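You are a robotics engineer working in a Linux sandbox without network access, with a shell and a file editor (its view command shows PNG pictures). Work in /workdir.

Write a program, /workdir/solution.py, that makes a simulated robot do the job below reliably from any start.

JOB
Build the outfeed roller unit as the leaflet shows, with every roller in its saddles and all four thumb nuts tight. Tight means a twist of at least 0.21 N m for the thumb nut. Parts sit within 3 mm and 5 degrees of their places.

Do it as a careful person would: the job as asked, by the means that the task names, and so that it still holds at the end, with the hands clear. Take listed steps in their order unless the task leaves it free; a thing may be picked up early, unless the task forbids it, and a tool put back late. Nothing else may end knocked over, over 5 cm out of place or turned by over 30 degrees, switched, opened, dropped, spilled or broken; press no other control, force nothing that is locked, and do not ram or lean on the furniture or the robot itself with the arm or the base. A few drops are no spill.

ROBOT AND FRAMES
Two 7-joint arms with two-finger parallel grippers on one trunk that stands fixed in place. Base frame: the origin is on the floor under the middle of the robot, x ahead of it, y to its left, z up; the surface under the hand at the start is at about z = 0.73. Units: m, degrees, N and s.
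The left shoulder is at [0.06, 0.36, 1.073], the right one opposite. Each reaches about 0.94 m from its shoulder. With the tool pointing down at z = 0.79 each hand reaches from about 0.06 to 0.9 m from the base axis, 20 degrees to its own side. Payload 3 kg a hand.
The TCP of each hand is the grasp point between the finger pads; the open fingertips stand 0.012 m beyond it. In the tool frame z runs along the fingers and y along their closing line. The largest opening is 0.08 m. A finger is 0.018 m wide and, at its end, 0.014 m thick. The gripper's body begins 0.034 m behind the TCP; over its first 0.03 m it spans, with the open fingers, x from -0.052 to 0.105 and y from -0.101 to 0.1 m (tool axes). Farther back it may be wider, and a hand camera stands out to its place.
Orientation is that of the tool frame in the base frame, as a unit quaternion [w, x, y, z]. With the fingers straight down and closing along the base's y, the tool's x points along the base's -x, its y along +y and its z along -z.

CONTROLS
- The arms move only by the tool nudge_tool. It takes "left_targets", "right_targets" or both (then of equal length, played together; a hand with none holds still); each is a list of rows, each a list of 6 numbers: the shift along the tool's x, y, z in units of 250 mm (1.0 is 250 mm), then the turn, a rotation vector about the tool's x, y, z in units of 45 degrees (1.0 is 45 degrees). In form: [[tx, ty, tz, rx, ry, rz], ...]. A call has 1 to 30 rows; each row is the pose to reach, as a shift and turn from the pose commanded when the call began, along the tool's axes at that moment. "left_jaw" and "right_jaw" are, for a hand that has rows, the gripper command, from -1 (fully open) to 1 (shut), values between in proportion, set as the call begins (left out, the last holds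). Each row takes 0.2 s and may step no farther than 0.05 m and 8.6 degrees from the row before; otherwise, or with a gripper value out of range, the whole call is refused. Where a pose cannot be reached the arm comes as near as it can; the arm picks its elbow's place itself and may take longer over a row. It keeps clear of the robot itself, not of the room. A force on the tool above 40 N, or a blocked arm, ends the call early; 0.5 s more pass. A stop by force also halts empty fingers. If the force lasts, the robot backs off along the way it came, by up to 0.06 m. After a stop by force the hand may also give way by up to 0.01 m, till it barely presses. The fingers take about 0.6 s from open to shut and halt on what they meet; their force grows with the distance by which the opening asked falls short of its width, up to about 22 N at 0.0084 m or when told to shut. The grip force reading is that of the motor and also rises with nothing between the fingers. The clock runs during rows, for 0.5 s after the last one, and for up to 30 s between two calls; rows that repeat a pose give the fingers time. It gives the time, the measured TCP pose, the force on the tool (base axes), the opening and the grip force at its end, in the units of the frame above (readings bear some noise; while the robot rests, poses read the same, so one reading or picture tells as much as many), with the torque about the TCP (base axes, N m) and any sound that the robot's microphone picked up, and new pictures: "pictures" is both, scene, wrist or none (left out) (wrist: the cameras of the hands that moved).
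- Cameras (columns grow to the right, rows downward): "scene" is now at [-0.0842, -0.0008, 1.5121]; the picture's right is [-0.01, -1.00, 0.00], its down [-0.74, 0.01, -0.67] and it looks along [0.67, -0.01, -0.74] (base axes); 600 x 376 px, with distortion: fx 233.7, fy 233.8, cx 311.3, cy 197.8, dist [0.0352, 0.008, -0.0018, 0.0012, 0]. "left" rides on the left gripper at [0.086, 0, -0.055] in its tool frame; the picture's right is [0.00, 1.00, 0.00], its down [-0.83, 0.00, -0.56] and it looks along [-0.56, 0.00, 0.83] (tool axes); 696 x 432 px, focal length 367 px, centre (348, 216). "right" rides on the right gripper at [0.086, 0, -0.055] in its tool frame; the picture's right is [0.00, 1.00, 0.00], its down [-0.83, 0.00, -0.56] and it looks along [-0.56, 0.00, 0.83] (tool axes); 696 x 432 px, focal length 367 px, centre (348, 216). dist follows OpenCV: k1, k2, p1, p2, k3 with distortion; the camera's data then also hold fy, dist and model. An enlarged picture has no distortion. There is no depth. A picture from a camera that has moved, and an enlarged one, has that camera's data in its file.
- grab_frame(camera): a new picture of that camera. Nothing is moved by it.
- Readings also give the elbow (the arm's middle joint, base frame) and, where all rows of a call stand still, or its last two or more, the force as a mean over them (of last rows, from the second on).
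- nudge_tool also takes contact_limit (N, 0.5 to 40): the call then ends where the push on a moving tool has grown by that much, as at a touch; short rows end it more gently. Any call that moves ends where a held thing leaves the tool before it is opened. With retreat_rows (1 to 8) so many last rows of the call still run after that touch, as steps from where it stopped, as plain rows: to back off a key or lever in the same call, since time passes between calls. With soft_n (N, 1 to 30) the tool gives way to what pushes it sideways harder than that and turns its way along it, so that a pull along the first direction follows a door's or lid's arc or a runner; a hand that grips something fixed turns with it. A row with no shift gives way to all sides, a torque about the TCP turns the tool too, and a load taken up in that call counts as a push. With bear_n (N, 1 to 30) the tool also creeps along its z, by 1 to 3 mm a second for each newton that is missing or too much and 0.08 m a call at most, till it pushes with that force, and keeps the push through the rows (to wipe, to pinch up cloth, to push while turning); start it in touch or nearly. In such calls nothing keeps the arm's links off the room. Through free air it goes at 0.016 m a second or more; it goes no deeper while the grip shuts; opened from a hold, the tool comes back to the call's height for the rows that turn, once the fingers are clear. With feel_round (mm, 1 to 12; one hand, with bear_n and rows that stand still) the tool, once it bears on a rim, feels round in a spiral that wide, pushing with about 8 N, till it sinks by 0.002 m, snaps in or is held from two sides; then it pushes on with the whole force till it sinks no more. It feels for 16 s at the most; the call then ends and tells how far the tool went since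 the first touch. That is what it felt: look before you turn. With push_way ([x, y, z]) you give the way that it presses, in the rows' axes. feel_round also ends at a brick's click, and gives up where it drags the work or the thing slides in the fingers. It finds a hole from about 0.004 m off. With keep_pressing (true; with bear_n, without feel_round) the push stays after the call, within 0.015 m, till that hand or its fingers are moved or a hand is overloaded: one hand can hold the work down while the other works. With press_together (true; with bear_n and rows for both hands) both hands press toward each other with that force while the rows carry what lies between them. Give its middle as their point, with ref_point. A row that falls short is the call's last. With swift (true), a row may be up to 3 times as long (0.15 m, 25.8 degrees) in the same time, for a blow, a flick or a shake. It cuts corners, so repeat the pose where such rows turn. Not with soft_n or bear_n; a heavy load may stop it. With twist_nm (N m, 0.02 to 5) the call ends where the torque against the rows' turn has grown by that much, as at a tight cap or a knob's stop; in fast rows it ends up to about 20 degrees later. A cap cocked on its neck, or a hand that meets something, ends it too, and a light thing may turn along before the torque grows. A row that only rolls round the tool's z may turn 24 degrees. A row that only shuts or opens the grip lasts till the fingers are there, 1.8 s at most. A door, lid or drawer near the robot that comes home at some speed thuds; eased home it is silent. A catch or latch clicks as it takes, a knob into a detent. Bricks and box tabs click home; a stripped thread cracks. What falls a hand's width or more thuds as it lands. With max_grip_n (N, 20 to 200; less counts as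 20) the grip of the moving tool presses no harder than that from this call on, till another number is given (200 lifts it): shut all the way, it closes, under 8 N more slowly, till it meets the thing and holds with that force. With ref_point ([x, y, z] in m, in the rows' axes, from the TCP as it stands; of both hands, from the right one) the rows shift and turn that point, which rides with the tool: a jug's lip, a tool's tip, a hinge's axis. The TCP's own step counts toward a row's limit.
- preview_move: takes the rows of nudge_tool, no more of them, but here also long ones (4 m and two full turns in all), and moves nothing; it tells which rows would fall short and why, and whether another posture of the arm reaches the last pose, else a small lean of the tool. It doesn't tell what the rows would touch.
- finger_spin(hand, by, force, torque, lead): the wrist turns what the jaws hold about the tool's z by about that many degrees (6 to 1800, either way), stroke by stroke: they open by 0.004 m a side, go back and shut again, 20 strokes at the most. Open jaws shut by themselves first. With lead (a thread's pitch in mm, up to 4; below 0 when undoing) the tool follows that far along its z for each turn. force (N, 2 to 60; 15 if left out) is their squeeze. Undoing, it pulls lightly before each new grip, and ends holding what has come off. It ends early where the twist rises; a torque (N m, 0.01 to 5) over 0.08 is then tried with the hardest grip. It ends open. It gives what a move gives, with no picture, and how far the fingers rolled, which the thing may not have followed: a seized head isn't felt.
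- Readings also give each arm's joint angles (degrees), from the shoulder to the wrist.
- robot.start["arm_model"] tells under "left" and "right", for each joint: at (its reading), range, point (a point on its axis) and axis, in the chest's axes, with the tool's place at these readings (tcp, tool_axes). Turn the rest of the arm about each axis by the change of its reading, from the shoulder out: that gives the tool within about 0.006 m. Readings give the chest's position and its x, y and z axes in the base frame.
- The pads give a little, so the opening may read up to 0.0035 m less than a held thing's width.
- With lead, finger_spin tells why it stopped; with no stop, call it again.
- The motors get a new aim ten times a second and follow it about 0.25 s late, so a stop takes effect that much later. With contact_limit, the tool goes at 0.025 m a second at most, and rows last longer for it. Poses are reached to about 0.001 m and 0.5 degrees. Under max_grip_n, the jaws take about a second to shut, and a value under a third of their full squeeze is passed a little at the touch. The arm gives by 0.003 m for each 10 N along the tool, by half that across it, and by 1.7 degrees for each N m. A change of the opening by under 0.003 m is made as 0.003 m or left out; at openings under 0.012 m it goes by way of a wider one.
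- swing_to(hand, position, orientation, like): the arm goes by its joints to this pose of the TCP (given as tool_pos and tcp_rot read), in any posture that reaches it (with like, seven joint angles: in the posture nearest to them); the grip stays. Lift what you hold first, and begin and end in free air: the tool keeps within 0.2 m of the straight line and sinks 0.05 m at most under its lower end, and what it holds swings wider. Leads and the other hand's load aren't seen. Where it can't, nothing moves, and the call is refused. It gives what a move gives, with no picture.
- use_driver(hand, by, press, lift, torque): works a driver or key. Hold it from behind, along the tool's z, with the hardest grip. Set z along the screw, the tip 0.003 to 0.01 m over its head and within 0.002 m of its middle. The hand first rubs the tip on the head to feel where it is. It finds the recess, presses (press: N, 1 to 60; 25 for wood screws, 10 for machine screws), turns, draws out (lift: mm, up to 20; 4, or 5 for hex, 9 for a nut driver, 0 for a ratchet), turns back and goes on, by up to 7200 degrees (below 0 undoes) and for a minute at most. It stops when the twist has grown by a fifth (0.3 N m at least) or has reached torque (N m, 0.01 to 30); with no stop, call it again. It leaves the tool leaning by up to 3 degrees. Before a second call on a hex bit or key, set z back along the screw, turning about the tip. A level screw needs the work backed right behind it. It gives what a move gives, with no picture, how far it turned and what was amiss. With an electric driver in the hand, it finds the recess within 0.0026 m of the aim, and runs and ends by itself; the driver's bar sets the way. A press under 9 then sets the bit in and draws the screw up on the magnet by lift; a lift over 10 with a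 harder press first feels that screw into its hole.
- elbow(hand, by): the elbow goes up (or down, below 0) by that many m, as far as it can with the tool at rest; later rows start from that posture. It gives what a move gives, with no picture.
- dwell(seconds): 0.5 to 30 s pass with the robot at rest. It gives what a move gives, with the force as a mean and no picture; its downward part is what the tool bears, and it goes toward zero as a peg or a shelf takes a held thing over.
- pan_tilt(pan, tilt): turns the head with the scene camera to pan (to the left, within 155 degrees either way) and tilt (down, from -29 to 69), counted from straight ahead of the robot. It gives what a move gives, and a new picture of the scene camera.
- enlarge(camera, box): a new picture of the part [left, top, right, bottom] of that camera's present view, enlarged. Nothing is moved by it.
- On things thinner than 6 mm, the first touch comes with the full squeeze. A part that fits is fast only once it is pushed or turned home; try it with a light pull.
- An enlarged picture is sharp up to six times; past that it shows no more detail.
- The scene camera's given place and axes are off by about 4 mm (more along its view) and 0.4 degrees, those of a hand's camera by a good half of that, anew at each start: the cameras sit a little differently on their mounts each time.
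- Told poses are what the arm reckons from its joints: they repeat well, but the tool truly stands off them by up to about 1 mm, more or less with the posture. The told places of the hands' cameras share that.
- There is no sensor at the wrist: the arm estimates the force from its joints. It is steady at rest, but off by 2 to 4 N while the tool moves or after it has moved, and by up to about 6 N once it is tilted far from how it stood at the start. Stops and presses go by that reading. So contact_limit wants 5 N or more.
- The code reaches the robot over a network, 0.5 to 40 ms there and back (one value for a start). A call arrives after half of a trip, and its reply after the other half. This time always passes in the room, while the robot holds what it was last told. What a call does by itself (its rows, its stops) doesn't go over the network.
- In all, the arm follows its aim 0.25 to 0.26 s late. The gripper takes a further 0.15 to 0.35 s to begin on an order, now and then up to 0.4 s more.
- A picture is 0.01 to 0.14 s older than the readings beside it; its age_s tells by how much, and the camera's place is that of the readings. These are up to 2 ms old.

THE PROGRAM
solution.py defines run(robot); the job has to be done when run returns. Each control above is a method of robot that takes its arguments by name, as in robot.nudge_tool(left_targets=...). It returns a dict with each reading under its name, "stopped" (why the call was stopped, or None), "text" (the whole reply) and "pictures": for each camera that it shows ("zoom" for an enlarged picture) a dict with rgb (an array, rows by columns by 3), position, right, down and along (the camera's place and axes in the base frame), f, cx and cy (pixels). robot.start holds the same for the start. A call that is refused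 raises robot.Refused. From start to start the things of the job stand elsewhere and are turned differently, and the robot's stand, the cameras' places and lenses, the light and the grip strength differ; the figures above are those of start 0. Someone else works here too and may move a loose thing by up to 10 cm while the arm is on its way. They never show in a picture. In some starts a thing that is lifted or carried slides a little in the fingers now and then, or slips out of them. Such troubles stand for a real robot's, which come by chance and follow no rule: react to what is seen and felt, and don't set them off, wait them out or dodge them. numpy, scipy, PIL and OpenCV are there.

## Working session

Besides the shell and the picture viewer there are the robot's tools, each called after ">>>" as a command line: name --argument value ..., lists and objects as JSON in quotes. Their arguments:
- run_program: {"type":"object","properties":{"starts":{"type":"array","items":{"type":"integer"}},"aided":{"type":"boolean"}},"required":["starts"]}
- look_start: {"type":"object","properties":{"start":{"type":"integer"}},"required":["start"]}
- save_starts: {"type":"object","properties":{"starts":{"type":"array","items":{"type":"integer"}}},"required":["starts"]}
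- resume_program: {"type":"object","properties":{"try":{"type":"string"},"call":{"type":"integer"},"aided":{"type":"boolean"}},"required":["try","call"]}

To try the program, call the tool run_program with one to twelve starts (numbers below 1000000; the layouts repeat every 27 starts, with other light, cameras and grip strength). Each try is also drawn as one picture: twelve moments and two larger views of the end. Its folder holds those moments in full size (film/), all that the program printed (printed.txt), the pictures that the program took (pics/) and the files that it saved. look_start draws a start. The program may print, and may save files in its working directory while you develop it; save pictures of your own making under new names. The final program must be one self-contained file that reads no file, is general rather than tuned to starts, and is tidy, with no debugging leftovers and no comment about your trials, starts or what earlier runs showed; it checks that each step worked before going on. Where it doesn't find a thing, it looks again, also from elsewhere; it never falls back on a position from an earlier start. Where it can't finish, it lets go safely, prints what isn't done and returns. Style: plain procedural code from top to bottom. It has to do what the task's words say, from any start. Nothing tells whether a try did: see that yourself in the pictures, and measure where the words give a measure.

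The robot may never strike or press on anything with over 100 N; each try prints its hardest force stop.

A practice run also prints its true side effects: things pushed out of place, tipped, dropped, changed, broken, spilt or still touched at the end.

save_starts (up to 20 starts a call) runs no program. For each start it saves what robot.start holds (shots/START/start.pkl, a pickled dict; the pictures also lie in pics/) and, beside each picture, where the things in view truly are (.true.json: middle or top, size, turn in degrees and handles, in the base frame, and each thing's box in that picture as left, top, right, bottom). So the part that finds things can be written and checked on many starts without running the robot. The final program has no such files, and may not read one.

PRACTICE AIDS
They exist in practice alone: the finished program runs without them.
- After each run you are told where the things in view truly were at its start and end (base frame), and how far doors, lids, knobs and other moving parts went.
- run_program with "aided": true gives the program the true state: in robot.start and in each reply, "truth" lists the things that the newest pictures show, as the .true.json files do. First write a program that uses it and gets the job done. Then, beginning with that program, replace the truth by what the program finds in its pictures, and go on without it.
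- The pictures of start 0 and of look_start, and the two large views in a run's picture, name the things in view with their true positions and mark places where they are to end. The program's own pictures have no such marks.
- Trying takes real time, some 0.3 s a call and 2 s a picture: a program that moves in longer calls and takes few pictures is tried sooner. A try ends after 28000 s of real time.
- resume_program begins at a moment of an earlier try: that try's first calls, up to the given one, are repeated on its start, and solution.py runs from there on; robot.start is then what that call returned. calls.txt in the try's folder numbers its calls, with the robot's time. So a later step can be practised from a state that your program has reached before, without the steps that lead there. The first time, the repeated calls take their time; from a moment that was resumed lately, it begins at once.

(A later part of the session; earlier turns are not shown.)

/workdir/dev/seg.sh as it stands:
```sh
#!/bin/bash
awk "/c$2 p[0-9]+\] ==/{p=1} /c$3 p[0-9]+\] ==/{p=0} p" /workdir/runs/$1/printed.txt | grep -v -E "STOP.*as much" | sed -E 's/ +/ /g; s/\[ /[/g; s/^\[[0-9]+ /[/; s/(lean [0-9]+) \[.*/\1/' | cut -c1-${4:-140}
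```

```bash
cd /workdir; dev/seg.sh 035_start122 495 507 200; echo; dev/seg.sh 035_start118 448 460 200; echo; dev/seg.sh 035_start123 861 890 220; echo;  dev/seg.sh 035_start123 915 955 220
```

```text
[c495 p182] == roller try 0 at [739 308 757] up [-0. -0. 1.] real 693
[c501 p184] found True seat None sup 0.47 moved [0.3 -0.4 -0.1] 
[c501 p184] take False (look)
[c501 p184] == roller try 1 at [739 307 756] up [0. -0. 1.] real 702
[c507 p186] added roller [736 278 756] 0.62 
[c507 p186] found False seat None sup 0.19 moved [0. 0. 0.] 
[c507 p186] take False (look)
[c507 p186] search_near None

[c448 p166] == roller try 0 at [656 240 761] up [0. -0. 1.] real 701
[c454 p168] found True seat None sup 0.57 moved [-1.3 0.8 -0.7] 
[c454 p168] take False (look)
[c454 p168] == roller try 1 at [655 241 760] up [0. -0. 1.] real 707
[c460 p170] found True seat None sup 0.62 moved [-0.6 -0.3 -1.8] 
[c460 p170] grip left c3.5 w36+25 lean 7 held [-0. -0. 3.]
[c462 p170] move left True err [-0. 0.3 -0.3] [-0. 0.1 -0.3] goal [654 241 762] lean 7
[c464 p170] take True
[c465 p171] load True w35.0 sup 0.49 d [0.1 -0.1 -0. ] [0. -0.4 -0.1]
[c469 p172] load True w35.0 sup 0.62 d [-0.1 -0. 0. ] [-0. 0. 0.]
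[c469 p172] unit True [1.4 0.2 0.1] [-0.02, 0.02, -0.02]
[c471 p173] load True w35.0 sup 0.48 d [-0. 0. -0.] [-0. -0.1 0. ]
[c471 p173] unit True [-0.2 -0.2 -0.3] [-0.01, 0.01, -0.01]
[c473 p173] move left True err [-0. -0.2 -0.2] [0.1 0.4 -0.2] goal [711 49 787] lean 10
[c473 p173] pushed [0.2 -0.9 0.4]
[c474 p174] load True w35.0 sup 0.56 d [0.1 -0. -0.1] [-0. 0.1 0. ]
[c474 p174] insert True
[c480 p176] unit True [0.2 -0.3 0.4] [0.02, -0.0, 0.01]
[c480 p176] found True seat 3 sup 0.61 moved [0.1 -0.1 0.9] 
[c480 p176] == roller try 0 at [839 218 758] up [-0. -0. 1.] real 737
[c486 p178] found True seat None sup 0.64 moved [-0.8 0. -2.4] 
[c486 p178] grip left c1.9 w36+25 lean 8 held [-0. -0. 5.5]
[c488 p178] move left True err [0.1 0.5 0.6] [0.4 -0. 0. ] goal [838 218 762] lean 8
[c490 p178] take True
[c491 p179] load True w35.0 sup 0.51 d [-0.1 -0.1 0. ] [0. -0.1 0. ]
[c495 p180] load True w35.0 sup 0.54 d [0. 0. 0.1] [-0. 0.1 -0. ]
[c495 p180] unit True [-1.4 0.5 -0.5] [-0.01, -0.03, 0.2]
[c497 p181] load True w35.0 sup 0.63 d [-0.1 -0. -0.1] [-0. -0.1 -0. ]
[c497 p181] unit True [-0.1 -0.2 0. ] [-0.0, -0.01, 0.03]
[c499 p181] move left True err [-0.1 -0.2 0.3] [-0.5 0. 0. ] goal [710 -11 790] lean 10
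[c499 p181] pushed [0.3 -0.4 0. ]
[c500 p182] load True w35.0 sup 0.64 d [-0. 0. -0.2] [0. -0.2 0. ]
[c500 p182] insert True
[c506 p184] unit True [-0.1 -0.3 0.3] [0.01, 0.02, -0.11]
[c506 p184] found True seat 2 sup 0.60 moved [0.1 -0.1 0.2] 
[c587 p236] added roller [585 240 760] 0.50 
[c587 p236] search None
[c587 p236] == roller try 0 at [585 240 760] up [0. -0. 1.] real 855
[c592 p238] found True seat None sup 0.68 moved [-1.1 0.3 -0.8] 
[c592 p238] grip right c2.0 w36+25 lean 10 held [-0. -0. 5.5]
[c594 p238] move right True err [-0.2 -0.4 -0.1] [0. -0.1 0.2] goal [584 240 764] lean 10
[c596 p238] take True
[c597 p239] load True w35.4 sup 0.58 d [0.1 -0. 0.1] [0. -0.4 0.1]
[c601 p240] load True w35.4 sup 0.58 d [-0. 0. 0.1] [-0. 0. -0.]
[c601 p240] unit True [-0.1 0.3 -0.1] [-0.0, 0.0, -0.26]
[c603 p241] load True w35.4 sup 0.65 d [-0. 0. -0.1] [-0. -0.1 -0. ]
[c603 p241] unit True [0.3 0.3 -0.4] [0.0, -0.01, -0.04]
[c605 p241] move right True err [0.3 0.7 0.9] [0.3 0.1 -0. ] goal [712 -135 789] lean 9
[c605 p241] pushed [0.8 0.2 0.1]
[c606 p242] load True w35.4 sup 0.68 d [-0. -0.1 0.1] [0. 0.1 0. ]
[c606 p242] insert True
[c612 p244] unit True [-0.3 0. -0.1] [-0.02, -0.01, 0.03]
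[c612 p244] found True seat 0 sup 0.58 moved [-0.6 -0.6 -0.1] 
[c612 p244] == keeper strip try 0 at [710 -351 754] up [-0. 0. 1.] real 891
[c618 p246] found True seat None sup 0.75 moved [0.2 -0. -2. ] 
[c618 p246] grip right c1.9 w22+25 lean 0 held [-62. -0. 5.5]
[c620 p246] move right True err [-0. 0.1 -0.1] [0.2 0. 0. ] goal [648 -351 757] lean 0
[c622 p246] take True
[c623 p247] load True w21.6 sup 0.58 d [0.1 -0. 0.3] [0. 0.4 0.1]
[c627 p248] load True w21.6 sup 0.66 d [-0. 0. -0.2] [0. -0.2 -0. ]
[c627 p248] unit True [0.3 -0.1 0.1] [0.01, 0.02, -0.03]
[c629 p249] load True w21.6 sup 0.69 d [0. -0. 0.1] [-0. 0. -0.]
[c629 p249] unit True [0.2 0. -0.1] [-0.01, -0.0, -0.07]
[c631 p249] move right True err [0.4 0.5 0.2] [0.2 0.2 -0.1] goal [639 -105 811] lean 0
[c632 p250] load True w21.6 sup 0.71 d [-0. -0. 0.2] [-0. 0.2 -0. ]
[c632 p250] ends [-5.7 -5.8]
[c633 p250] move right True err [0.2 0.2 0.7] [-0.2 -0.4 -0.1] goal [639 -105 799] lean 0
[c633 p250] pushed [0.4 -0.2 0.5]
[c634 p251] load True w21.6 sup 0.61 d [0. 0. 0.1] [0. 0.1 -0. ]
[c634 p251] ends [-16.8 -17.8]
[c634 p251] insert True
[c640 p253] unit True [0.3 0.2 0.3] [-0.01, 0.0, -0.04]
[c640 p253] found True seat 1 sup 0.69 moved [-0. 0.1 0.3] 
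[c640 p253] == keeper strip try 0 at [710 -406 754] up [-0. -0. 1.] real 916
[c646 p255] found True seat None sup 0.76 moved [-0.5 -0.4 -1.8] 
[c646 p255] grip right c2.1 w22+25 lean 0 held [-62. -0. 5.5]
[c648 p255] move right True err [-0.7 -0.2 -0.4] [-0.3 -0.1 -0.1] goal [647 -406 758] lean 0
[c650 p255] take True
[c651 p256] load True w21.6 sup 0.62 d [-0.1 0. -0.3] [-0. -0.3 -0. ]
[c655 p257] load True w21.6 sup 0.64 d [0.2 -0.1 0.1] [-0. 0.1 0. ]
[c655 p257] unit True [-0.5 -0.4 -0. ] [0.01, 0.0, 0.01]
[c657 p258] load True w21.6 sup 0.68 d [0.1 0. -0.1] [0. -0. -0.]
[c657 p258] unit True [-0.4 0.1 -0.3] [-0.01, -0.01, 0.11]
[c659 p258] move right True err [0. 0.2 0.2] [-0.1 -0.5 -0.2] goal [786 -104 811] lean 0
[c660 p259] load True w21.6 sup 0.73 d [-0.1 0. 0. ] [0. 0. 0.]
[c660 p259] ends [-5.7 -6.2]
[c661 p259] move right True err [0.4 -0.2 1.3] [0.5 -0.1 0. ] goal [786 -104 799] lean 0
[c661 p259] pushed [0.4 1.1 0.5]
[c662 p260] load True w21.6 sup 0.68 d [0.1 0. 0.1] [0. 0. 0.]
[c662 p260] ends [-16.9 -15. ]
[c662 p260] insert True
[c668 p262] unit True [0.2 0.5 -0.2] [-0.01, 0.01, -0.07]
[c668 p262] found True seat 0 sup 0.67 moved [-0.2 0.7 -1. ] 
[c668 p262] == thumb nut try 0 at [794 -221 746] up [-0. 0. 1.] real 944
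[c674 p264] found True seat None sup 0.74 moved [-0.9 -0.9 -1.6] 
[c674 p264] take False (look)
[c674 p264] == thumb nut try 1 at [794 -222 745] up [0. 0. 1.] real 950
[c678 p266] found True seat None sup 0.84 moved [0.5 -0.1 -0.5] 
[c678 p266] grip right c8.7 w29+25 lean 0 held [0. -0. 10.]
[c680 p266] move right True err [0.4 -0.4 -0.1] [0.2 0. -0.4] goal [794 -222 754] lean 0
[c682 p266] take True
[c683 p267] load True w28.5 sup 0.66 d [-1.7 0. -0.2] [-0. -0.5 0. ]
[c683 p267] noseat [-1.3 0. 9.7] [-0. 179.5 -0. ]
[c683 p267] insert False
[c687 p267] move right True err [-0. 0.1 0.1] [0. -0.3 0. ] goal [709 -380 754] lean 3
[c693 p269] found True seat None sup 0.74 moved [-1. 0.8 0.2] 
[c693 p269] set_down None
[c693 p269] == thumb nut try 0 at [659 -286 746] up [-0. 0. 1.] real 971
[c699 p271] found True seat None sup 0.70 moved [-0.3 -0.2 -0.4] 
[c699 p271] grip right c2.3 w29+25 lean 0 held [0. -0. 10.]
[c703 p271] move right True err [0.3 -0.5 -0. ] [-0.3 0.1 -0.3] goal [658 -286 756] lean 0
[c705 p271] take True
[c706 p272] load True w28.6 sup 0.63 d [-0.1 0. -0. ] [0. 0.3 -0. ]
[c710 p273] load True w28.6 sup 0.66 d [0. -0. 0.] [-0. 0.1 0. ]
[c710 p273] unit True [1. 0.1 0.2] [0.01, -0.0, -0.09]
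[c712 p274] load True w28.6 sup 0.65 d [-0. -0. -0.] [-0. 0. 0.]
[c712 p274] unit True [-0.1 0.2 -0.2] [0.01, -0.0, -0.05]
[c714 p274] move right True err [0.5 0.6 1.3] [-0.3 -0.2 0. ] goal [788 -169 822] lean 0
[c714 p274] pushed [0.8 0.6 0.3]
[c715 p275] load True w28.6 sup 0.64 d [0. -0. 0.1] [-0. 0.3 0. ]
[c715 p275] insert True
[c716 p275] spin 1070.0 7
[c716 p275] joints [15.3, 54.4, -0.9, 71.7, 0.9, 53.6, -56.4] [27.6, 56.8, -18.7, 70.9, 18.6, 55.0, 106.8]
[c722 p277] unit True [-0.7 0.1 0.1] [-0.0, 0.01, 0.16]
[c722 p277] found True seat 0 sup 0.80 moved [0. 0.3 -0.2] 
[c725 p277] move right True err [-0.1 0.7 0.6] [0. 0. -0.] goal [788 -169 819] lean 0
[c726 p277] spin 1110.0 7
[c726 p277] joints [12.8, 55.1, 2.8, 71.0, -2.8, 54.0, -88.9] [27.6, 58.0, -19.2, 69.3, 19.5, 56.5, 110.9]
[c731 p279] unit True [-0.2 -0.2 0.1] [-0.0, 0.0, -0.08]
[c731 p279] found True seat 0 sup 0.82 moved [-0.1 -0.4 -4.2] 
[c734 p279] move right True err [-0.4 0.3 -0.2] [0. 0. -0.3] goal [788 -170 815] lean 0
[c735 p279] STOP finger_spin the twist at the wrist rose to the torque asked for
[c735 p279] spin 273.0 5
[c735 p279] joints [13.5, 55.3, 1.7, 71.3, -1.7, 53.4, -89.2] [21.2, 55.5, -9.4, 71.8, 9.7, 53.1, 12.5]
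[c740 p281] unit True [0.4 -0.4 -0.2] [0.01, -0.01, -0.4]
[c740 p281] found True seat 0 sup 0.71 moved [-0.1 1.1 1.2] 
[c743 p281] move right True err [0.2 0.1 0.2] [-0.1 0.1 -0.3] goal [787 -169 816] lean 0
[c751 p281] fast True [28.6, 28.5, 28.2, 28.8, 27.7, 28.8] [0.43, 0.09, 0.45, 0.09, 0.24, 0.5] -7.2
[c756 p283] unit True [-0.2 -0.3 -0.6] [-0.0, 0.0, -0.01]
[c756 p283] found True seat 0 sup 0.72 moved [0.5 0.3 -0.4] 
[c756 p283] tighten None
[c756 p283] == thumb nut try 0 at [724 -301 746] up [-0. 0. 1.] real 1191
[c761 p285] found True seat None sup 0.75 moved [-1. 1.4 -2. ] 
[c761 p285] grip right c2.3 w29+25 lean 0 held [0. -0. 10.]
[c763 p285] move right True err [-0.4 -0.3 -0.6] [0.1 0.1 0.2] goal [724 -300 754] lean 0
[c765 p285] take True
[c766 p286] load True w28.0 sup 0.65 d [-0.2 -0. -0.4] [0. -0.1 0. ]
[c768 p287] load True w28.0 sup 0.65 d [-0. 0. 0.] [0. 0.1 -0. ]
[c768 p287] unit True [0.6 0.6 0.5] [-0.01, -0.01, 0.04]
[c770 p288] load True w28.0 sup 0.67 d [0. -0. 0.] [-0. -0.1 0. ]
[c770 p288] unit True [-0. -0.3 0.2] [0.01, -0.0, -0.03]
[c772 p288] move right True err [-0. 0.6 0.5] [0.4 0. -0.2] goal [639 -170 821] lean 0
[c772 p288] pushed [0.6 -0.2 0.4]
[c773 p289] load True w27.7 sup 0.64 d [-0.1 0. -0. ] [-0. 0.4 -0. ]
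[c773 p289] insert True
[c774 p289] spin 1100.0 7
[c774 p289] joints [20.1, 31.6, -2.0, 113.9, 2.3, 34.5, -73.6] [41.8, 34.9, -23.8, 112.9, 21.6, 37.1, 114.2]
[c780 p291] unit True [-1. -0.2 -0.3] [-0.0, 0.01, -0.17]
[c780 p291] found True seat 1 sup 0.84 moved [0.2 -0.4 -0.9] 
[c783 p291] move right True err [0.3 0.1 -0.5] [0. -0.2 -0. ] goal [638 -171 819] lean 0
[c784 p291] spin 1128.0 8
[c784 p291] joints [16.4, 31.9, 1.7, 114.0, -1.5, 34.0, -86.0] [32.9, 33.6, -14.8, 113.4, 14.3, 34.9, 84.0]
[c789 p293] unit True [-0. -0.3 -0.2] [-0.01, -0.0, -0.03]
[c789 p293] found True seat 1 sup 0.78 moved [0.1 0.5 -3. ] 
[c792 p293] move right True err [0.3 0.7 0.6] [0.1 0.1 -0.1] goal [638 -171 816] lean 0
[c793 p293] STOP finger_spin the twist at the wrist rose to the torque asked for
[c793 p293] spin 102.0 4
[c793 p293] joints [16.2, 32.3, 2.0, 113.9, -1.7, 33.9, -85.7] [34.5, 33.3, -16.3, 114.1, 15.5, 34.1, 15.2]
[c798 p295] unit True [0.2 -0.7 0.4] [0.01, -0.01, 0.02]
[c798 p295] found True seat 1 sup 0.73 moved [-0.3 0.6 -0.4] 
[c801 p295] move right True err [-0.2 -0.4 0.6] [0. -0.3 -0. ] goal [638 -171 816] lean 0
[c803 p295] move right True err [-0.1 1. 0.1] [-0. 0.1 1. ] goal [638 -172 816] lean 0
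[c809 p295] fast True [28.3, 28.6, 27.7, 28.8, 28.0, 28.5] [0.43, 0.16, 0.56, 0.44, -0.09, 0.07] -7.9
[c814 p297] unit True [-0.3 0.4 0.3] [-0.0, 0.0, 0.01]
[c814 p297] found True seat 1 sup 0.69 moved [-0.3 -0.2 0.7] 
[c814 p297] tighten None
[c814 p297] == thumb nut try 0 at [835 -282 748] up [0. 0.1 1. ] real 1411
[c820 p299] found True seat None sup 0.73 moved [0.1 0.3 -2.7] 
[c820 p299] grip right c3.6 w29+25 lean 0 held [0. -0. 10.]
[c824 p299] move right True err [-0.4 0.4 0.1] [-0.1 0.1 -0.2] goal [836 -281 755] lean 0
[c826 p299] take True
[c827 p300] load True w28.0 sup 0.67 d [-0.2 -0. -0.2] [0. 0.4 -0. ]
[c831 p301] load True w28.0 sup 0.66 d [0. 0. 0.1] [-0. 0.1 0. ]
[c831 p301] unit True [-0. -0.8 -0.8] [-0.0, 0.01, -0.04]
[c833 p302] load True w28.0 sup 0.69 d [0. 0. -0.] [0. 0. 0.]
[c833 p302] unit True [0.2 0. -0.2] [0.01, 0.0, 0.03]
[c835 p302] move right True err [-0.4 0.3 1.3] [-0.2 -0.1 -0.1] goal [637 84 822] lean 1
[c835 p302] pushed [0.5 0.6 0.2]
[c836 p303] load True w27.7 sup 0.68 d [-0.7 -0. 0. ] [-0. 0.6 0. ]
[c836 p303] insert True
[c837 p303] spin 1050.0 7
[c837 p303] joints [36.3, 49.3, 1.7, 81.2, -1.5, 49.0, -31.7] [49.1, 51.0, -14.7, 80.8, 14.6, 49.6, 110.8]
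[c843 p305] unit True [-0.2 0. 0.4] [-0.01, 0.01, 0.05]
[c843 p305] found True seat 3 sup 0.84 moved [0.3 -0.7 0. ] 
[c846 p305] move right True err [0.1 -0.2 0.2] [0.1 -0. 0.3] goal [637 84 819] lean 0
[c847 p305] spin 1120.0 7
[c847 p305] joints [36.2, 49.9, 1.8, 80.7, -1.6, 49.4, -96.9] [50.8, 52.1, -17.2, 80.0, 17.2, 50.4, 113.9]
[c852 p307] unit True [-0.1 0.1 0.1] [-0.0, 0.0, 0.07]
[c852 p307] found True seat 3 sup 0.82 moved [0.1 0.1 -3.9] 
[c855 p307] move right True err [-0.4 -0. 0. ] [-0.3 -0.1 0.1] goal [637 84 815] lean 0
[c856 p307] STOP finger_spin the twist at the wrist rose to the torque asked for
[c856 p307] spin 11.0 2
[c856 p307] joints [35.6, 50.3, 2.6, 80.6, -3.1, 49.2, -95.8] [36.8, 50.4, 1.0, 80.4, -1.3, 49.4, -84.0]
[c861 p309] unit True [0.3 -0.4 -0. ] [0.0, -0.02, 0.08]
[c861 p309] found True seat 3 sup 0.70 moved [-0.6 1.4 0.5] 
[c863 p309] move right True err [0.6 -0.1 -0.2] [-0.1 0.1 -0. ] goal [636 85 816] lean 0
[c865 p309] move right True err [-0.1 0.1 0. ] [-0.1 -0.2 1.1] goal [637 84 815] lean 0
[c871 p309] fast True [27.7, 28.5, 28.6, 27.8, 29.0, 27.8] [0.38, 0.24, -0.1, 0.23, 0.26, 0.02] -13.7
[c876 p311] unit True [-0.1 0.4 -0. ] [0.0, 0.01, -0.07]
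[c876 p311] found True seat 3 sup 0.70 moved [0.3 -0.5 0. ] 
[c876 p311] tighten None
[c876 p311] == thumb nut try 2 at [710 -380 745] up [-0. 0. 1.] real 1606
[c881 p313] found True seat None sup 0.72 moved [-0.9 0.3 0.7] 
[c881 p313] grip right c9.3 w29+25 lean 0 held [0. -0. 10.]
[c883 p313] move right True err [0. -0.3 0.2] [0.2 0.1 0.2] goal [709 -380 756] lean 0
[c885 p313] take True
[c886 p314] load True w28.2 sup 0.68 d [-0.1 0. 0. ] [0. 0.5 -0. ]
[c886 p314] noseat [-0.4 0. 10.3] [-0. -179.5 -0. ]
[c886 p314] insert False
[c890 p314] move right True err [0.4 0. 0.6] [-0. -0. -0.] goal [571 229 756] lean 6
[c896 p316] found True seat None sup 0.75 moved [0.2 0.5 -0.6] 
[c896 p316] set_down None
[c896 p316] == thumb nut try 3 at [571 231 745] up [-0. 0. 1.] real 1625
[c904 p318] found True seat None sup 0.78 moved [0.5 -1.4 0.1] 
[c904 p318] grip left c2.6 w29+25 lean 0 held [0. -0. 10.]
[c906 p318] move left True err [0.1 0.2 -0.4] [-0. -0.3 0. ] goal [572 230 755] lean 0
[c908 p318] take True
[c909 p319] load True w28.3 sup 0.69 d [-0.1 0. -0.1] [-0. 0.4 0. ]
[c913 p320] load True w28.3 sup 0.61 d [0. -0. 0.] [0. -0.1 -0. ]
[c913 p320] unit True [0.5 -1.5 0.3] [-0.0, -0.01, 0.1]
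[c915 p321] load True w28.3 sup 0.65 d [-0. -0. -0.] [0. -0. -0.]
[c915 p321] unit True [-0.1 0.3 0.1] [-0.0, -0.0, 0.05]
[c917 p321] move left True err [-0.4 0. 0.7] [0.1 0.1 -0.1] goal [785 84 822] lean 0
[c917 p321] pushed [0.4 0. 0.2]
[c918 p322] load True w28.2 sup 0.61 d [0. -0. 0.1] [0. 0.2 0. ]
[c918 p322] insert True
[c919 p322] spin 1020.0 7
[c919 p322] joints [19.6, 60.7, 1.9, 60.1, -1.7, 59.3, -78.1] [3.8, 63.9, 29.0, 61.3, -30.3, 60.7, -186.9]
[c924 p323] move left False err [-7.8 -1.8 -6.6] [0.1 0.1 0. ] goal [834 101 902] lean 1
[c925 p324] unit True [-0.2 0.2 0.4] [0.01, -0.01, 0.17]
[c925 p324] found True seat 2 sup 0.73 moved [-0.6 0.7 -3.8] 
[c928 p324] move left True err [-0.3 -0.8 0.2] [0. -0.4 0.5] goal [783 85 818] lean 0
[c929 p324] spin 1020.0 7
[c929 p324] joints [19.8, 60.3, 1.7, 61.7, -1.8, 57.7, -83.0] [3.0, 64.9, 30.3, 60.9, -30.9, 60.6, -192.0]
[c933 p325] move left False err [-12.2 -3.1 -9.2] [0. 0.4 -0.1] goal [835 97 896] lean 1
[c934 p326] unit True [-0.7 0.1 0.4] [-0.0, -0.0, 0.14]
[c934 p326] found True seat 2 sup 0.71 moved [0. -0.3 -3.2] 
[c938 p326] move left True err [0.4 0.2 0.6] [0. 0. 0.] goal [782 85 815] lean 0
[c939 p326] STOP finger_spin the twist at the wrist rose to the torque asked for
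[c939 p326] spin 233.0 4
[c939 p326] joints [19.1, 60.7, 2.7, 61.2, -2.8, 58.2, -83.0] [10.9, 62.1, 16.6, 60.7, -17.1, 59.3, -136.5]
[c944 p328] unit True [-0.4 0.2 -0.2] [-0.01, -0.0, 0.07]
[c944 p328] found True seat 2 sup 0.83 moved [1.6 -0.8 1.5] 
[c947 p328] move left True err [-0.5 0.2 0.2] [0. 0.2 0.3] goal [783 85 816] lean 0
[c955 p328] fast True [28.5, 27.8, 28.8, 27.8, 28.6, 28.5] [0.04, 0.42, 0.14, -0.04, 0.18, -0.03] -167.2
[c960 p330] unit True [0.3 0. 0.1] [0.01, 0.01, 0.19]
[c960 p330] found True seat 2 sup 0.78 moved [-0.5 -0.2 -0.9] 
[c960 p330] tighten None
The roller unit is built and its thumb nuts are tight.
[c962 p330] END real 1835
 

[c861 p281] == thumb nut try 0 at [899 -366 742] up [-0. 0.6 0.8] real 1812
[c867 p283] found True seat None sup 0.76 moved [0.5 -1.4 -4.8] 
[c867 p283] grip right c17.1 w29+25 lean 20 held [4. -0. 5.5]
[c871 p283] move right True err [-0.2 -0.1 1. ] [-0.1 0.3 0.1] goal [901 -367 744] lean 20
[c873 p283] take True
[c874 p284] load True w28.2 sup 0.63 d [-1.3 -0. -2.4] [0. 1. -0.]
[c874 p284] noseat [2.9 -0. 4.1] [0. -126.5 -0. ]
[c874 p284] insert False
[c878 p284] move right True err [-0.4 0.6 1.4] [0.1 0.3 0. ] goal [588 202 752] lean 32
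[c879 p284] STOP nudge_tool stopped in row 1 (right hand): the force on the tool passed its limit at 40 N (the readings are from after the stop); the commanded pose is now the me
[c884 p286] found True seat None sup 0.73 moved [-0.8 -2.7 -2.8] 
[c884 p286] set_down None
[c884 p286] == thumb nut try 1 at [586 199 746] up [-0. -0. 1.] real 1840
[c892 p288] found True seat None sup 0.76 moved [0. -1.4 0.1] 
[c892 p288] grip left c5.0 w29+25 lean 0 held [0. -0. 10.]
[c896 p288] move left True err [-0.3 0.1 0.3] [0.2 0. 0.1] goal [587 198 756] lean 0
[c898 p288] take True
[c899 p289] load True w28.8 sup 0.59 d [-0.3 -0. -0.4] [-0. 0.4 0. ]
[c903 p290] load True w28.8 sup 0.68 d [-2.1 0. 1.4] [0. -0.2 -0. ]
[c903 p290] unit True [-0.1 -0.5 0.1] [-0.01, 0.0, 0.03]
[c905 p291] load True w28.8 sup 0.66 d [-0. 0. 0.] [0. 0.1 -0. ]
[c905 p291] noseat [-2.6 0. 11.3] [-0. -179.7 -0.1]
[c905 p291] insert False
[c909 p291] move left True err [-0.2 -0.1 0.2] [0.1 0. -0.1] goal [594 189 757] lean 3
[c915 p293] found True seat None sup 0.81 moved [1.7 1.5 0.3] 
[c915 p293] set_down None
[c915 p293] == thumb nut try 2 at [594 189 746] up [-0. -0. 1.] real 1870
[c921 p295] found True seat None sup 0.66 moved [-0.1 0.3 1. ] 
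[c921 p295] grip left c5.0 w29+25 lean 0 held [0. -0. 10.]
[c923 p295] move left True err [0.2 0.7 -0.3] [0.3 -0. -0. ] goal [594 190 757] lean 0
[c925 p295] take True
[c926 p296] load True w27.8 sup 0.61 d [0. -0. 0.1] [-0. 0.3 0. ]
[c930 p297] load True w27.8 sup 0.60 d [0. 0. 0.] [0. 0.1 -0. ]
[c930 p297] unit True [-0. -0.3 -0.2] [0.01, 0.0, 0.12]
[c932 p298] load True w27.8 sup 0.72 d [-2.7 0. 1.7] [-0. -0.7 -0. ]
[c932 p298] noseat [-3. 0. 11.5] [0. 179.6 0. ]
[c932 p298] insert False
[c935 p298] STOP nudge_tool stopped in row 4 (left hand): the held thing left the tool; the commanded pose is now the measured one
[c935 p298] SOUND ['heard: thud']
[c935 p298] move left False err [0.1 -0.1 13.7] [0.5 0.2 -0.3] goal [610 194 778] lean 8
[c935 p298] set_down None
[c955 p303] added thumb nut [643 220 746] 0.63 
[c955 p303] search_near None
[c955 p303] == thumb nut try 0 at [643 220 746] up [0. -0. -1.] real 1910
[c961 p305] found True seat None sup 0.71 moved [0.4 0.5 0.4] 
[c961 p305] grip left c35.4 w29+25 lean 45 held [-4. -0. 5.5]
[c965 p305] move left True err [0.1 -0.1 1. ] [0.2 0.3 0.1] goal [643 220 753] lean 45
[c967 p305] take True
[c968 p306] load True w28.8 sup 0.58 d [-0.2 -0. -0.4] [-0. 0.2 -0. ]
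[c968 p306] noseat [-4.9 -0. 5.8] [-0. -44.8 0. ]
[c968 p306] insert False
[c972 p306] move left False err [-0.1 0.4 1.3] [-0.1 -0. 0. ] goal [617 183 755] lean 33
[c978 p308] found True seat None sup 0.65 moved [2.8 -0.4 -1.1] 
[c978 p308] set_down None
[c978 p308] == thumb nut try 1 at [613 182 753] up [0. 1. 0.] real 1939
[c986 p310] found True seat None sup 0.68 moved [0.3 1.1 -0.3] 
[c986 p310] grip right c15.1 w29+25 lean 30 held [0. -0. 5.5]
[c988 p310] move right True err [-0. 0. 0.4] [0.2 0. 0.2] goal [610 183 758] lean 30
[c990 p310] take True
[c991 p311] load True w28.8 sup 0.64 d [0.1 0.1 0.1] [-0. -0. 0.]
[c991 p311] noseat [0.3 0.1 6. ] [-0. 120. -0.]
[c991 p311] insert False
[c992 p311] REFUSED swing_to it found no way there; nothing moved [0.7 0.2 1. ] [51. 44. -0. 73. -0. 50. -109.] [60.8, 35.5, -17.4, 89.4, -15.9, 33.7, 51.5]
[c997 p311] move right True err [-0.3 0.6 1.5] [0.4 0.1 0.1] goal [646 175 752] lean 37
[c1003 p313] found True seat None sup 0.75 moved [-4.5 2.5 -3. ] 
[c1003 p313] set_down None
[c1003 p313] == thumb nut try 2 at [644 177 746] up [0.1 0.1 1. ] real 1967
[c1011 p315] found True seat None sup 0.73 moved [3.1 -2.1 -0.6] 
[c1011 p315] grip left c5.0 w29+25 lean 0 held [0. -0. 10.]
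[c1015 p315] move left True err [0.8 0.3 0. ] [-0.2 -0.1 -0.1] goal [648 175 755] lean 0
[c1017 p315] take True
[c1018 p316] load True w28.5 sup 0.71 d [-1.2 0. -0.7] [-0. 1.2 -0. ]
[c1018 p316] noseat [-1.8 0. 9.4] [-0. -178.8 0. ]
[c1018 p316] insert False
[c1020 p316] move left False err [0.8 0.7 0.9] [0. 0.1 -0.2] goal [597 181 755] lean 3
[c1026 p318] found True seat None sup 0.80 moved [0.3 0.6 -0.8] 
[c1026 p318] set_down None
[c1026 p318] == thumb nut try 3 at [597 182 745] up [0. -0. 1.] real 1988
[c1032 p320] found True seat None sup 0.81 moved [0.1 0.6 1.2] 
[c1032 p320] grip left c5.0 w29+25 lean 0 held [0. -0. 10.]
[c1034 p320] move left True err [0.2 -0.2 -0. ] [-0. 0.2 -0.1] goal [597 182 756] lean 0
[c1036 p320] take True
[c1037 p321] load True w27.8 sup 0.68 d [0.1 0. 0.3] [0. 0.4 -0. ]
[c1041 p322] load True w27.8 sup 0.60 d [-0. -0. -0.1] [-0. -0.2 0. ]
[c1041 p322] unit True [-0.6 -0.4 -0. ] [-0.0, -0.0, 0.04]
[c1043 p323] load True w27.8 sup 0.62 d [0.1 -0. 0. ] [-0. 0.1 0. ]
[c1043 p323] unit True [0. 0.2 -0. ] [0.0, -0.0, 0.0]
[c1045 p323] move left True err [0.2 -0.3 1.7] [0.3 -0. 0.3] goal [787 37 823] lean 0
[c1045 p323] pushed [0.4 1. 0.3]
[c1046 p324] load True w27.8 sup 0.68 d [-0. 0. 0.] [-0. 0. 0.]
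[c1046 p324] insert True
[c1047 p324] spin 980.0 6
[c1047 p324] joints [23.7, 68.2, 0.4, 46.0, -0.5, 65.8, -114.6] [12.9, 69.8, 23.6, 47.1, -24.5, 66.1, -187.5]
[c1053 p326] unit True [-0.2 0.8 0.1] [0.0, -0.0, 0.15]
[c1053 p326] found True seat 2 sup 0.70 moved [-0.9 1.2 -1.8] 
[c1056 p326] move left True err [-0.2 0.3 0.3] [-0.4 -0.3 0. ] goal [787 38 820] lean 0
[c1057 p326] spin 1000.0 7
[c1057 p326] joints [23.6, 67.2, 0.2, 48.5, 0.0, 63.7, -96.3] [12.1, 70.7, 25.3, 46.4, -25.4, 66.8, -188.8]
[c1061 p327] move left False err [-32.7 -10.8 -25.5] [-0.2 -0.2 -0. ] goal [837 55 898] lean 1
[c1062 p328] unit True [-0.6 0.1 0.2] [-0.01, -0.0, 0.12]
[c1062 p328] found True seat 2 sup 0.73 moved [-0.5 0.4 -4.3] 
[c1066 p328] move left True err [-0.1 -0.2 0.5] [-0.1 0.1 0. ] goal [786 39 816] lean 0
[c1067 p328] STOP finger_spin the twist at the wrist rose to the torque asked for
[c1067 p328] spin 202.0 5
[c1067 p328] joints [23.0, 68.0, 1.6, 47.5, -1.6, 64.6, -95.6] [22.1, 67.8, 3.5, 48.0, -3.4, 64.2, -66.8]
[c1072 p330] unit True [-0.3 0.2 -0.3] [-0.0, 0.01, 0.31]
[c1072 p330] found True seat 2 sup 0.73 moved [0.8 -0.7 0.9] 
[c1075 p330] move left True err [0.1 0.7 0.8] [-0.2 -0.3 -0.3] goal [786 39 817] lean 0
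[c1083 p330] fast True [28.5, 28.8, 27.8, 28.8, 28.2, 28.5] [0.21, 0.19, 0.3, 0.17, 0.09, 0.32] -181.4
[c1088 p332] unit True [-0.4 -0.1 0.1] [0.01, -0.01, 0.1]
[c1088 p332] found True seat 2 sup 0.71 moved [-0.4 0.3 -1. ] 
[c1088 p332] tighten None
The roller unit is built and its thumb nuts are tight.
[c1090 p332] END real 2198
 

[c915 p293] == thumb nut try 2 at [594 189 746] up [-0. -0. 1.] real 1870
[c921 p295] found True seat None sup 0.66 moved [-0.1 0.3 1. ] 
[c921 p295] grip left c5.0 w29+25 lean 0 held [0. -0. 10.]
[c923 p295] move left True err [0.2 0.7 -0.3] [0.3 -0. -0. ] goal [594 190 757] lean 0
[c925 p295] take True
[c926 p296] load True w27.8 sup 0.61 d [0. -0. 0.1] [-0. 0.3 0. ]
[c930 p297] load True w27.8 sup 0.60 d [0. 0. 0.] [0. 0.1 -0. ]
[c930 p297] unit True [-0. -0.3 -0.2] [0.01, 0.0, 0.12]
[c932 p298] load True w27.8 sup 0.72 d [-2.7 0. 1.7] [-0. -0.7 -0. ]
[c932 p298] noseat [-3. 0. 11.5] [0. 179.6 0. ]
[c932 p298] insert False
[c935 p298] STOP nudge_tool stopped in row 4 (left hand): the held thing left the tool; the commanded pose is now the measured one
[c935 p298] SOUND ['heard: thud']
[c935 p298] move left False err [0.1 -0.1 13.7] [0.5 0.2 -0.3] goal [610 194 778] lean 8
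[c935 p298] set_down None
[c955 p303] added thumb nut [643 220 746] 0.63 
[c955 p303] search_near None
```

```bash
cd /workdir; for r in $(ls runs | grep -E '^03[0-9]_'); do python3 dev/brief.py $r 2>/dev/null | grep -m1 '^survey' | sed -E "s/^survey True/$r/; s/ bas .*//" ; done | cut -c1-150; cat src/e_search.py
```

```text
030_start54 [sid [74 60] sad [70 64 71 62 61 60 60 60] rol [64 62 61 60] kee [67 60] thu [69 63 61 60]
030_start55 [sid [68 68] sad [70 66 64 64 73 68 66 70] rol [70 67 72 66] kee [70 73] thu [68 62 65 66]
030_start56 [sid [67 62] sad [63 66 69 73 68 64 67 61] rol [63 64 60 59] kee [72 70] thu [73 62 63 65]
030_start62 [sid [55 51] sad [65 66 63 60 58 57 55 52] rol [57 56 56 46] kee [58 57] thu [58 58 58 55]
030_start63 [sid [73 76] sad [76 72 69 66 76 72 74 76] rol [63 65 67 67] kee [73 73] thu [78 71 71 73]
030_start64 [sid [77 74] sad [74 76 67 72 70 64 72 72] rol [76 71 78 67] kee [77 77] thu [74 73 70 71]
030_start66 [sid [65 57] sad [62 64 61 60 57 55 53 48] rol [59 56 53 51] kee [54 52] thu [63 71 57 52]
030_start83 [sid [67 77] sad [79 74 76 78 77 82 77 80] rol [64 63 61 55] kee [81 81] thu [71 72 80 67]
030_start84 [sid [68 69] sad [70 68 73 68 70 77 71 55] rol [67 64 64 61] kee [68 70] thu [68 69 71 59]
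030_start85 [sid [69 73] sad [69 67 74 76 64 66 65 58] rol [69 71 75 66] kee [73 58] thu [65 65 68 68]
030_start91 [sid [67 67] sad [65 74 74 64 67 67 67 70] rol [70 72 65 67] kee [63 70] thu [64 67 67 58]
030_start94 [sid [77 69] sad [63 73 78 67 64 70 59 59] rol [67 65 64 67] kee [68 66] thu [62 68 63 61]
031_start55 [sid [63 61] sad [68 69 66 69 70 62 65 67] rol [70 67 66 65] kee [65 62] thu [63 66 68 58]
031_start56 [sid [67 60] sad [70 67 74 69 62 61 60 58] rol [65 66 64 60] kee [67 63] thu [65 64 60 59]
032_start55 [sid [66 66] sad [67 65 65 68 71 67 68 59] rol [65 63 66 60] kee [71 70] thu [67 63 67 61]
032_start56 [sid [62 70] sad [63 67 71 75 62 68 63 63] rol [63 65 63 60] kee [69 65] thu [63 61 61]
033_start55 [sid [69 69] sad [69 64 67 67 69 73 70 66] rol [70 65 70 65] kee [72 69] thu [67 67 68 62]
033_start56 [sid [63 56] sad [63 67 65 67 60 57 57 55] rol [63 59 52 51] kee [69 69] thu [65 64 61 59]
033_start81 [sid [67 60] sad [63 69 69 72 70 65 57 55] rol [62 58 56 53] kee [69 70] thu [68 63 69 56]
033_start87 [sid [64 64] sad [65 65 76 65 63 60 58 55] rol [66 68 61 58] kee [61 57] thu [64 71 59 55]
034_start14 [sid [60 57] sad [69 64 67 61 60 58 55 54] rol [59 58 56 51] kee [61 55] thu [62 68 70 62]
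034_start15 [sid [63 65] sad [62 62 73 65 68 63 61 59] rol [64 63 58 58] kee [63 62] thu [74 70 56 53]
034_start16 [sid [75 66] sad [65 65 69 70 72 65 69 59] rol [62 59 58 56] kee [68 73] thu [74 68 72 66]
034_start17 [sid [65 78] sad [81 81 78 64 80 77 80 74] rol [67 62 63 58] kee [81 79] thu [78 70 74 77]
034_start18 [sid [71 69] sad [75 76 70 73 73 75 68 67] rol [67 64 63 60] kee [73 75] thu [65 71 67 71]
034_start19 [sid [62 61] sad [62 71 62 62 64 67 55 52] rol [73 68 69 61] kee [74 74] thu [69 63 71 65]
034_start20 [sid [72 71] sad [73 73 70 71 74 73 75 74] rol [65 72 66 55] kee [76 76] thu [70 71 70 71]
034_start21 [sid [68 68] sad [71 71 68 70 70 70 65] rol [63 63 67 56] kee [74 72] thu [68 66 65 69]
034_start22 [sid [73 71] sad [78 77 72 67 67 65 64 61] rol [70 70 70 72] kee [72 71] thu [66 63 68 64]
034_start23 [sid [68 75] sad [75 66 64 72 73 70 72 61] rol [60 58 56] kee [74 79] thu [74 73 69 71]
034_start24 [sid [54 53] sad [63 61 61 59 57 57 57 56] rol [63 63 65] kee [64 58] thu [63 61 60 57]
034_start25 [sid [66 64] sad [72 68 71 60 59 58 57 52] rol [63 64 61 58] kee [66 61] thu [63 66 68 69]
035_start118 [sid [65 68] sad [69 71 69 66 73 59 59 59] rol [58 57 47] kee [74 73] thu [72 68 72 60]
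035_start122 [sid [74 58] sad [74 72 72 65 70 67 71 66] rol [65 55 52 48] kee [70 69] thu [68 71 71 75]
035_start123 [sid [61 58] sad [67 63 68 64 72 71 70 67] rol [58 58 57 53] kee [58 57] thu [70 65 61 56]
035_start132 [sid [66 72] sad [69 62 67 68 78 59 58 57] rol [67 58 55 50] kee [63 67] thu [65 70 65 60]


# ---------------------------------------------------------------- finding the parts

TABLE = 0.73
CELL = 2.5 * MM
CORNER = np.array([0.25, -0.75])
CELLS = (330, 600)
BINS = 12


def pixel_size(view, place):
    return np.linalg.norm(place - view.eye) / view.focal


def level_for(view, place, size):
    """The level of a view's pyramid whose pixels come nearest to that size at that place."""
    return int(np.clip(np.log2(size / pixel_size(view, place)) + 0.5, 0, 4))


def from_above(view, image, height):
    """A picture (at any level of its pyramid) laid on the level grid at that height, and where it is valid."""
    lens = np.array([[view.focal, 0, view.centre[0]], [0, view.focal, view.centre[1]], [0, 0, 1]])
    mapping = lens @ view.pose[:3, :3].T @ np.c_[Y * CELL, X * CELL, np.r_[CORNER, height] - view.eye]
    scale = 2.0 ** np.round(np.log2(image.shape[1] / view.open.shape[1]))
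    laid = cv2.warpPerspective(image, np.diag([scale, scale, 1]) @ mapping, CELLS[::-1],
                               flags=cv2.INTER_LINEAR | cv2.WARP_INVERSE_MAP, borderMode=cv2.BORDER_REPLICATE)
    valid = cv2.warpPerspective(view.open, mapping, CELLS[::-1], flags=cv2.INTER_NEAREST | cv2.WARP_INVERSE_MAP)
    near = cv2.circle(np.zeros(CELLS, np.uint8), tuple(((view.eye[:2] - CORNER) / CELL)[::-1].astype(int).tolist()),
                      int(1.6 * max(view.eye[2] - height, 0) / CELL), 1, -1)
    return laid, cv2.erode(valid & near, np.ones((3, 3)))


def directed_edges(image):
    """For each direction of edge (counted from the rows' way towards the columns'), its strength from 0 to 1."""
    down, right = (cv2.Sobel(image, cv2.CV_32F, *order, scale=0.25) for order in ((0, 1), (1, 0)))
    dd, rr, dr = (cv2.GaussianBlur(cv2.transform(product, np.ones((1, 3))), (3, 3), 0.6)
                  for product in (down * down, right * right, down * right))
    slopes = [np.sqrt(np.maximum(dd * np.float32(s * s) + rr * np.float32(c * c) - dr * np.float32(2 * s * c), 0))
              for s, c in ((np.sin(a), np.cos(a)) for a in np.arange(BINS) * np.pi / BINS)]
    clean = np.maximum(np.array(slopes) - 1.5 * np.roll(slopes, BINS // 2, axis=0), 0)
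    return clean / (clean + 0.12)


def direction_bin(along):
    return np.round(np.arctan2(along[..., 1], along[..., 0]) / np.pi * BINS).astype(int) % BINS


def best_peaks(scores, apart, count):
    """The cells of the highest local maxima."""
    rows, columns = np.nonzero((scores >= cv2.dilate(scores, np.ones((apart, apart)))) & (scores > 0))
    order = np.argsort(-scores[rows, columns])[:count]
    return list(zip(rows[order], columns[order]))


def plan_of(views, height, tint):
    """Seen from above: the edges that the views agree on at that height, and last where they show a tint."""
    total, count = np.zeros((BINS + 1,) + CELLS, np.float32), np.zeros(CELLS, np.float32)
    for view in views:
        level = level_for(view, np.r_[view.eye[:2], height], 0.7 * CELL)
        laid, valid = from_above(view, logarithm(view.levels[level]), height)
        left, top, wide, high = cv2.boundingRect(valid)
        part = slice(top, top + high), slice(left, left + wide)
        if min(wide, high) > 4:
            layers = [cv2.dilate(edges, np.ones((2, 2))) for edges in directed_edges(laid[part])]
            total[(...,) + part] += np.array(layers + [np.clip(laid[part] @ np.float32(tint), 0, 1)]) * valid[part]
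            count += valid
    return np.pad((255 * total / (count + 0.2)).astype(np.uint8), ((0, 0), (80, 80), (80, 80)))


def outline_seeds(views, model, top):
    """Poses at which a long part's outline lies on edges and its middle has its tint, the likeliest first."""
    flat = shape("outline", model.solids, model.outline, 10)
    outline, tangents = flat.points, flat.tangents
    spine = np.outer(np.linspace(-0.48, 0.48, len(outline) // 2), X * model.size[0])
    best, choice = np.zeros(CELLS, np.float32), np.zeros(CELLS + (2,))
    for height in TABLE - model.corners[:, 2].min() + np.arange(0, top, 9 * MM):
        plan = plan_of(views, height + outline[0, 2], model.tint)
        for yaw in np.arange(0, 180, 0.7 / model.size[0]):
            cells = np.round(np.r_[outline, spine] @ turn(Z, yaw).T / CELL).astype(int) + 80
            layers = np.r_[direction_bin(tangents @ turn(Z, yaw).T), [BINS] * len(spine)]
            score = np.zeros(CELLS, np.uint16)
            for (row, column, _), layer in zip(cells, layers):
                score += plan[layer, row:row + CELLS[0], column:column + CELLS[1]]
            better = score > best
            best[better], choice[better] = score[better], (height, yaw)
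    return [frame(np.r_[CORNER + np.multiply(cell, CELL), choice[cell][0]], turn(Z, choice[cell][1]))
            for cell in best_peaks(best, 9, 6 + 6 * model.count)]


def tint_seeds(views, model, maps, top):
    """Places just over a surface where several views show a patch of a small part's tint, the likeliest first."""
    patches = []
    for view in views:
        below = np.r_[view.eye[:2], TABLE]
        level = level_for(view, below, 2 * MM)
        size = model.size[0] / pixel_size(view, below) / 2 ** level
        tint = cv2.GaussianBlur(logarithm(view.levels[level]) @ np.float32(model.tint), (0, 0), size / 10)
        steps = np.round(1.1 * size * spokes(Z, 16)[:, :2]).astype(int)
        around = np.sort([np.roll(tint, step, (0, 1)) for step in steps], axis=0)
        stands_out = np.clip(tint - (around[9] + around[13]) / 2, 0, None)
        patches.append(cv2.GaussianBlur(stands_out / (stands_out + 0.4), (0, 0), size / 5))
    heights, scores = TABLE + np.arange(0.008, top, 0.006), []
    lowest, highest = (cv2.resize(level, CELLS[::-1], interpolation=cv2.INTER_NEAREST)
                       for level in (maps.fine, maps.coarse))
    for height in heights:
        laid, valid = (np.array(a) for a in zip(*(from_above(v, patch, height) for v, patch in zip(views, patches))))
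        seen = laid * valid
        score = np.sort(seen, axis=0)[-2] + seen.sum(0) / (valid.sum(0, dtype=np.float32) + 0.5)
        scores.append(score * (height > lowest) * (height < highest + 0.024))
    return [frame(np.r_[CORNER + np.multiply(cell, CELL), heights[np.argmax([score[cell] for score in scores])]])
            for cell in best_peaks(np.max(scores, axis=0), 7, 12 + 5 * model.count)]


def seeing(views, model, pose, count):
    """The views that show a part best."""
    shares = [in_sight(view, project(view, apply(pose, model.corners))[0]).mean() for view in views]
    order = np.argsort([pixel_size(view, pose[:3, 3]) / (share + 0.01) for view, share in zip(views, shares)])
    return [views[i] for i in order[:count] if shares[i] >= (0.25 if model.outline else 0.9)]


def likely_poses(views, model, seed):
    """Tries a part in all its rests around a seed; gives the poses whose edges the views show best."""
    poses, scores, place = seed @ frame(rotation=model.rests), 0, seed[:3, 3]
    shifts = grid(*[np.arange(-reach, reach + 0.1, 2.5) * MM for reach in model.doubt]) @ seed[:3, :3].T
    for view in views:
        level = level_for(view, place, (1.6 if model.outline else 0.9) * MM)
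        points, tangents, seen = visible_edges(model, poses, view.eye)
        pixels = project(view, points)[0]
        seen &= in_sight(view, pixels)
        if not seen.any(axis=1).all():
            continue
        directions = direction_bin((project(view, points + tangents * MM)[0] - pixels)[..., ::-1])[seen]
        spots = np.round(pixels[seen] / 2 ** level).astype(int)
        moves = np.round((project(view, place + shifts)[0] - project(view, place)[0]) / 2 ** level).astype(int)
        low = spots.min(0) + moves.min(0) - 2
        wide, high = (spots.max(0) + moves.max(0) + 3 - low).tolist()
        window = cv2.warpAffine(view.levels[level], np.c_[np.eye(2), -low], (wide, high),
                                borderMode=cv2.BORDER_REPLICATE)
        strength = np.array([cv2.GaussianBlur(cv2.dilate(edges, np.ones((2, 2))), (3, 3), 0)
                             for edges in directed_edges(logarithm(window))])
        moves, back = np.unique(moves @ (1, wide), return_inverse=True)
        indices = np.split(directions * wide * high + (spots - low) @ (1, wide), np.cumsum(seen.sum(1))[:-1])
        sums = np.array([strength.ravel()[index[:, None] + moves].sum(0) for index in indices])
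        scores = scores + (sums / np.sqrt(seen.sum(1, keepdims=True) + 10))[:, back]
    if not np.ndim(scores):
        return []
    return [shifted(poses[i], shifts[scores[i].argmax()]) for i in np.argsort(-scores.max(1))[:6]]


def is_sunk(find, things, depth=3.5 * MM):
    """Tells whether a find reaches that deep into the table, the mat or the base."""
    corners = apply(find.pose, find.model.corners)
    grounds = [thing for thing in things if thing.model in (MAT, BASE)]
    return corners[:, 2].min() < TABLE - depth or any(
        inside(ground.model, apply(inverse(ground.pose), corners), -depth).any() for ground in grounds)


def likeliest(finds, things):
    """Of several readings of one place, the one that explains most edges well and doesn't sink into the ground."""
    most = max(find.edges for find in finds) + 1
    return max(finds, key=lambda find: find.support * np.sqrt(find.edges / most) - 0.25 * is_sunk(find, things))


def identify(views, model, seed, screens):
    """The thing that fits best near a seed, whichever way it lies; None where the views don't show that place."""
    views = seeing(views, model, seed, 4)
    starts = likely_poses(views, model, seed)
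    if len(views) < 2 or not starts:
        return None
    rough = likeliest(fits(views, model, starts, screens, reaches=(3, 2, 1.2)), screens)
    if not model.outline and rough.support > 0.35 and (distance(rough.pose, seed) > 4 * MM or is_sunk(rough, screens)):
        middle = rough.pose[:3, 3] + 0.01 * Z * is_sunk(rough, screens)
        starts = likely_poses(views, model, frame(middle, seed[:3, :3]))
        rough = likeliest(fits(views, model, starts + [rough.pose], screens, reaches=(3, 2, 1.2)), screens)
    return best_fit(views, model, [rough.pose], screens, reaches=(1.2, 0.8, 0.6))


def is_borne_out(views, find, screens):
    """Tells whether a view shows a find all by itself, and a strip also shows its colour along its middle."""
    if not any(shows(view, find, screens) for view in seeing(views, find.model, find.pose, 5)):
        return False
    if find.model not in STRIPS:
        return True
    spine, tints = apply(find.pose, np.outer(np.linspace(-0.48, 0.48, 40), X * find.model.size[0])), []
    for view in views:
        pixels = project(view, spine)[0]
        columns, rows = pixels[in_sight(view, pixels)].astype(int).T
        tints += list(logarithm(view.levels[0][rows, columns]) @ find.model.tint)
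    return len(tints) > 0 and np.median(tints) > -0.1
```

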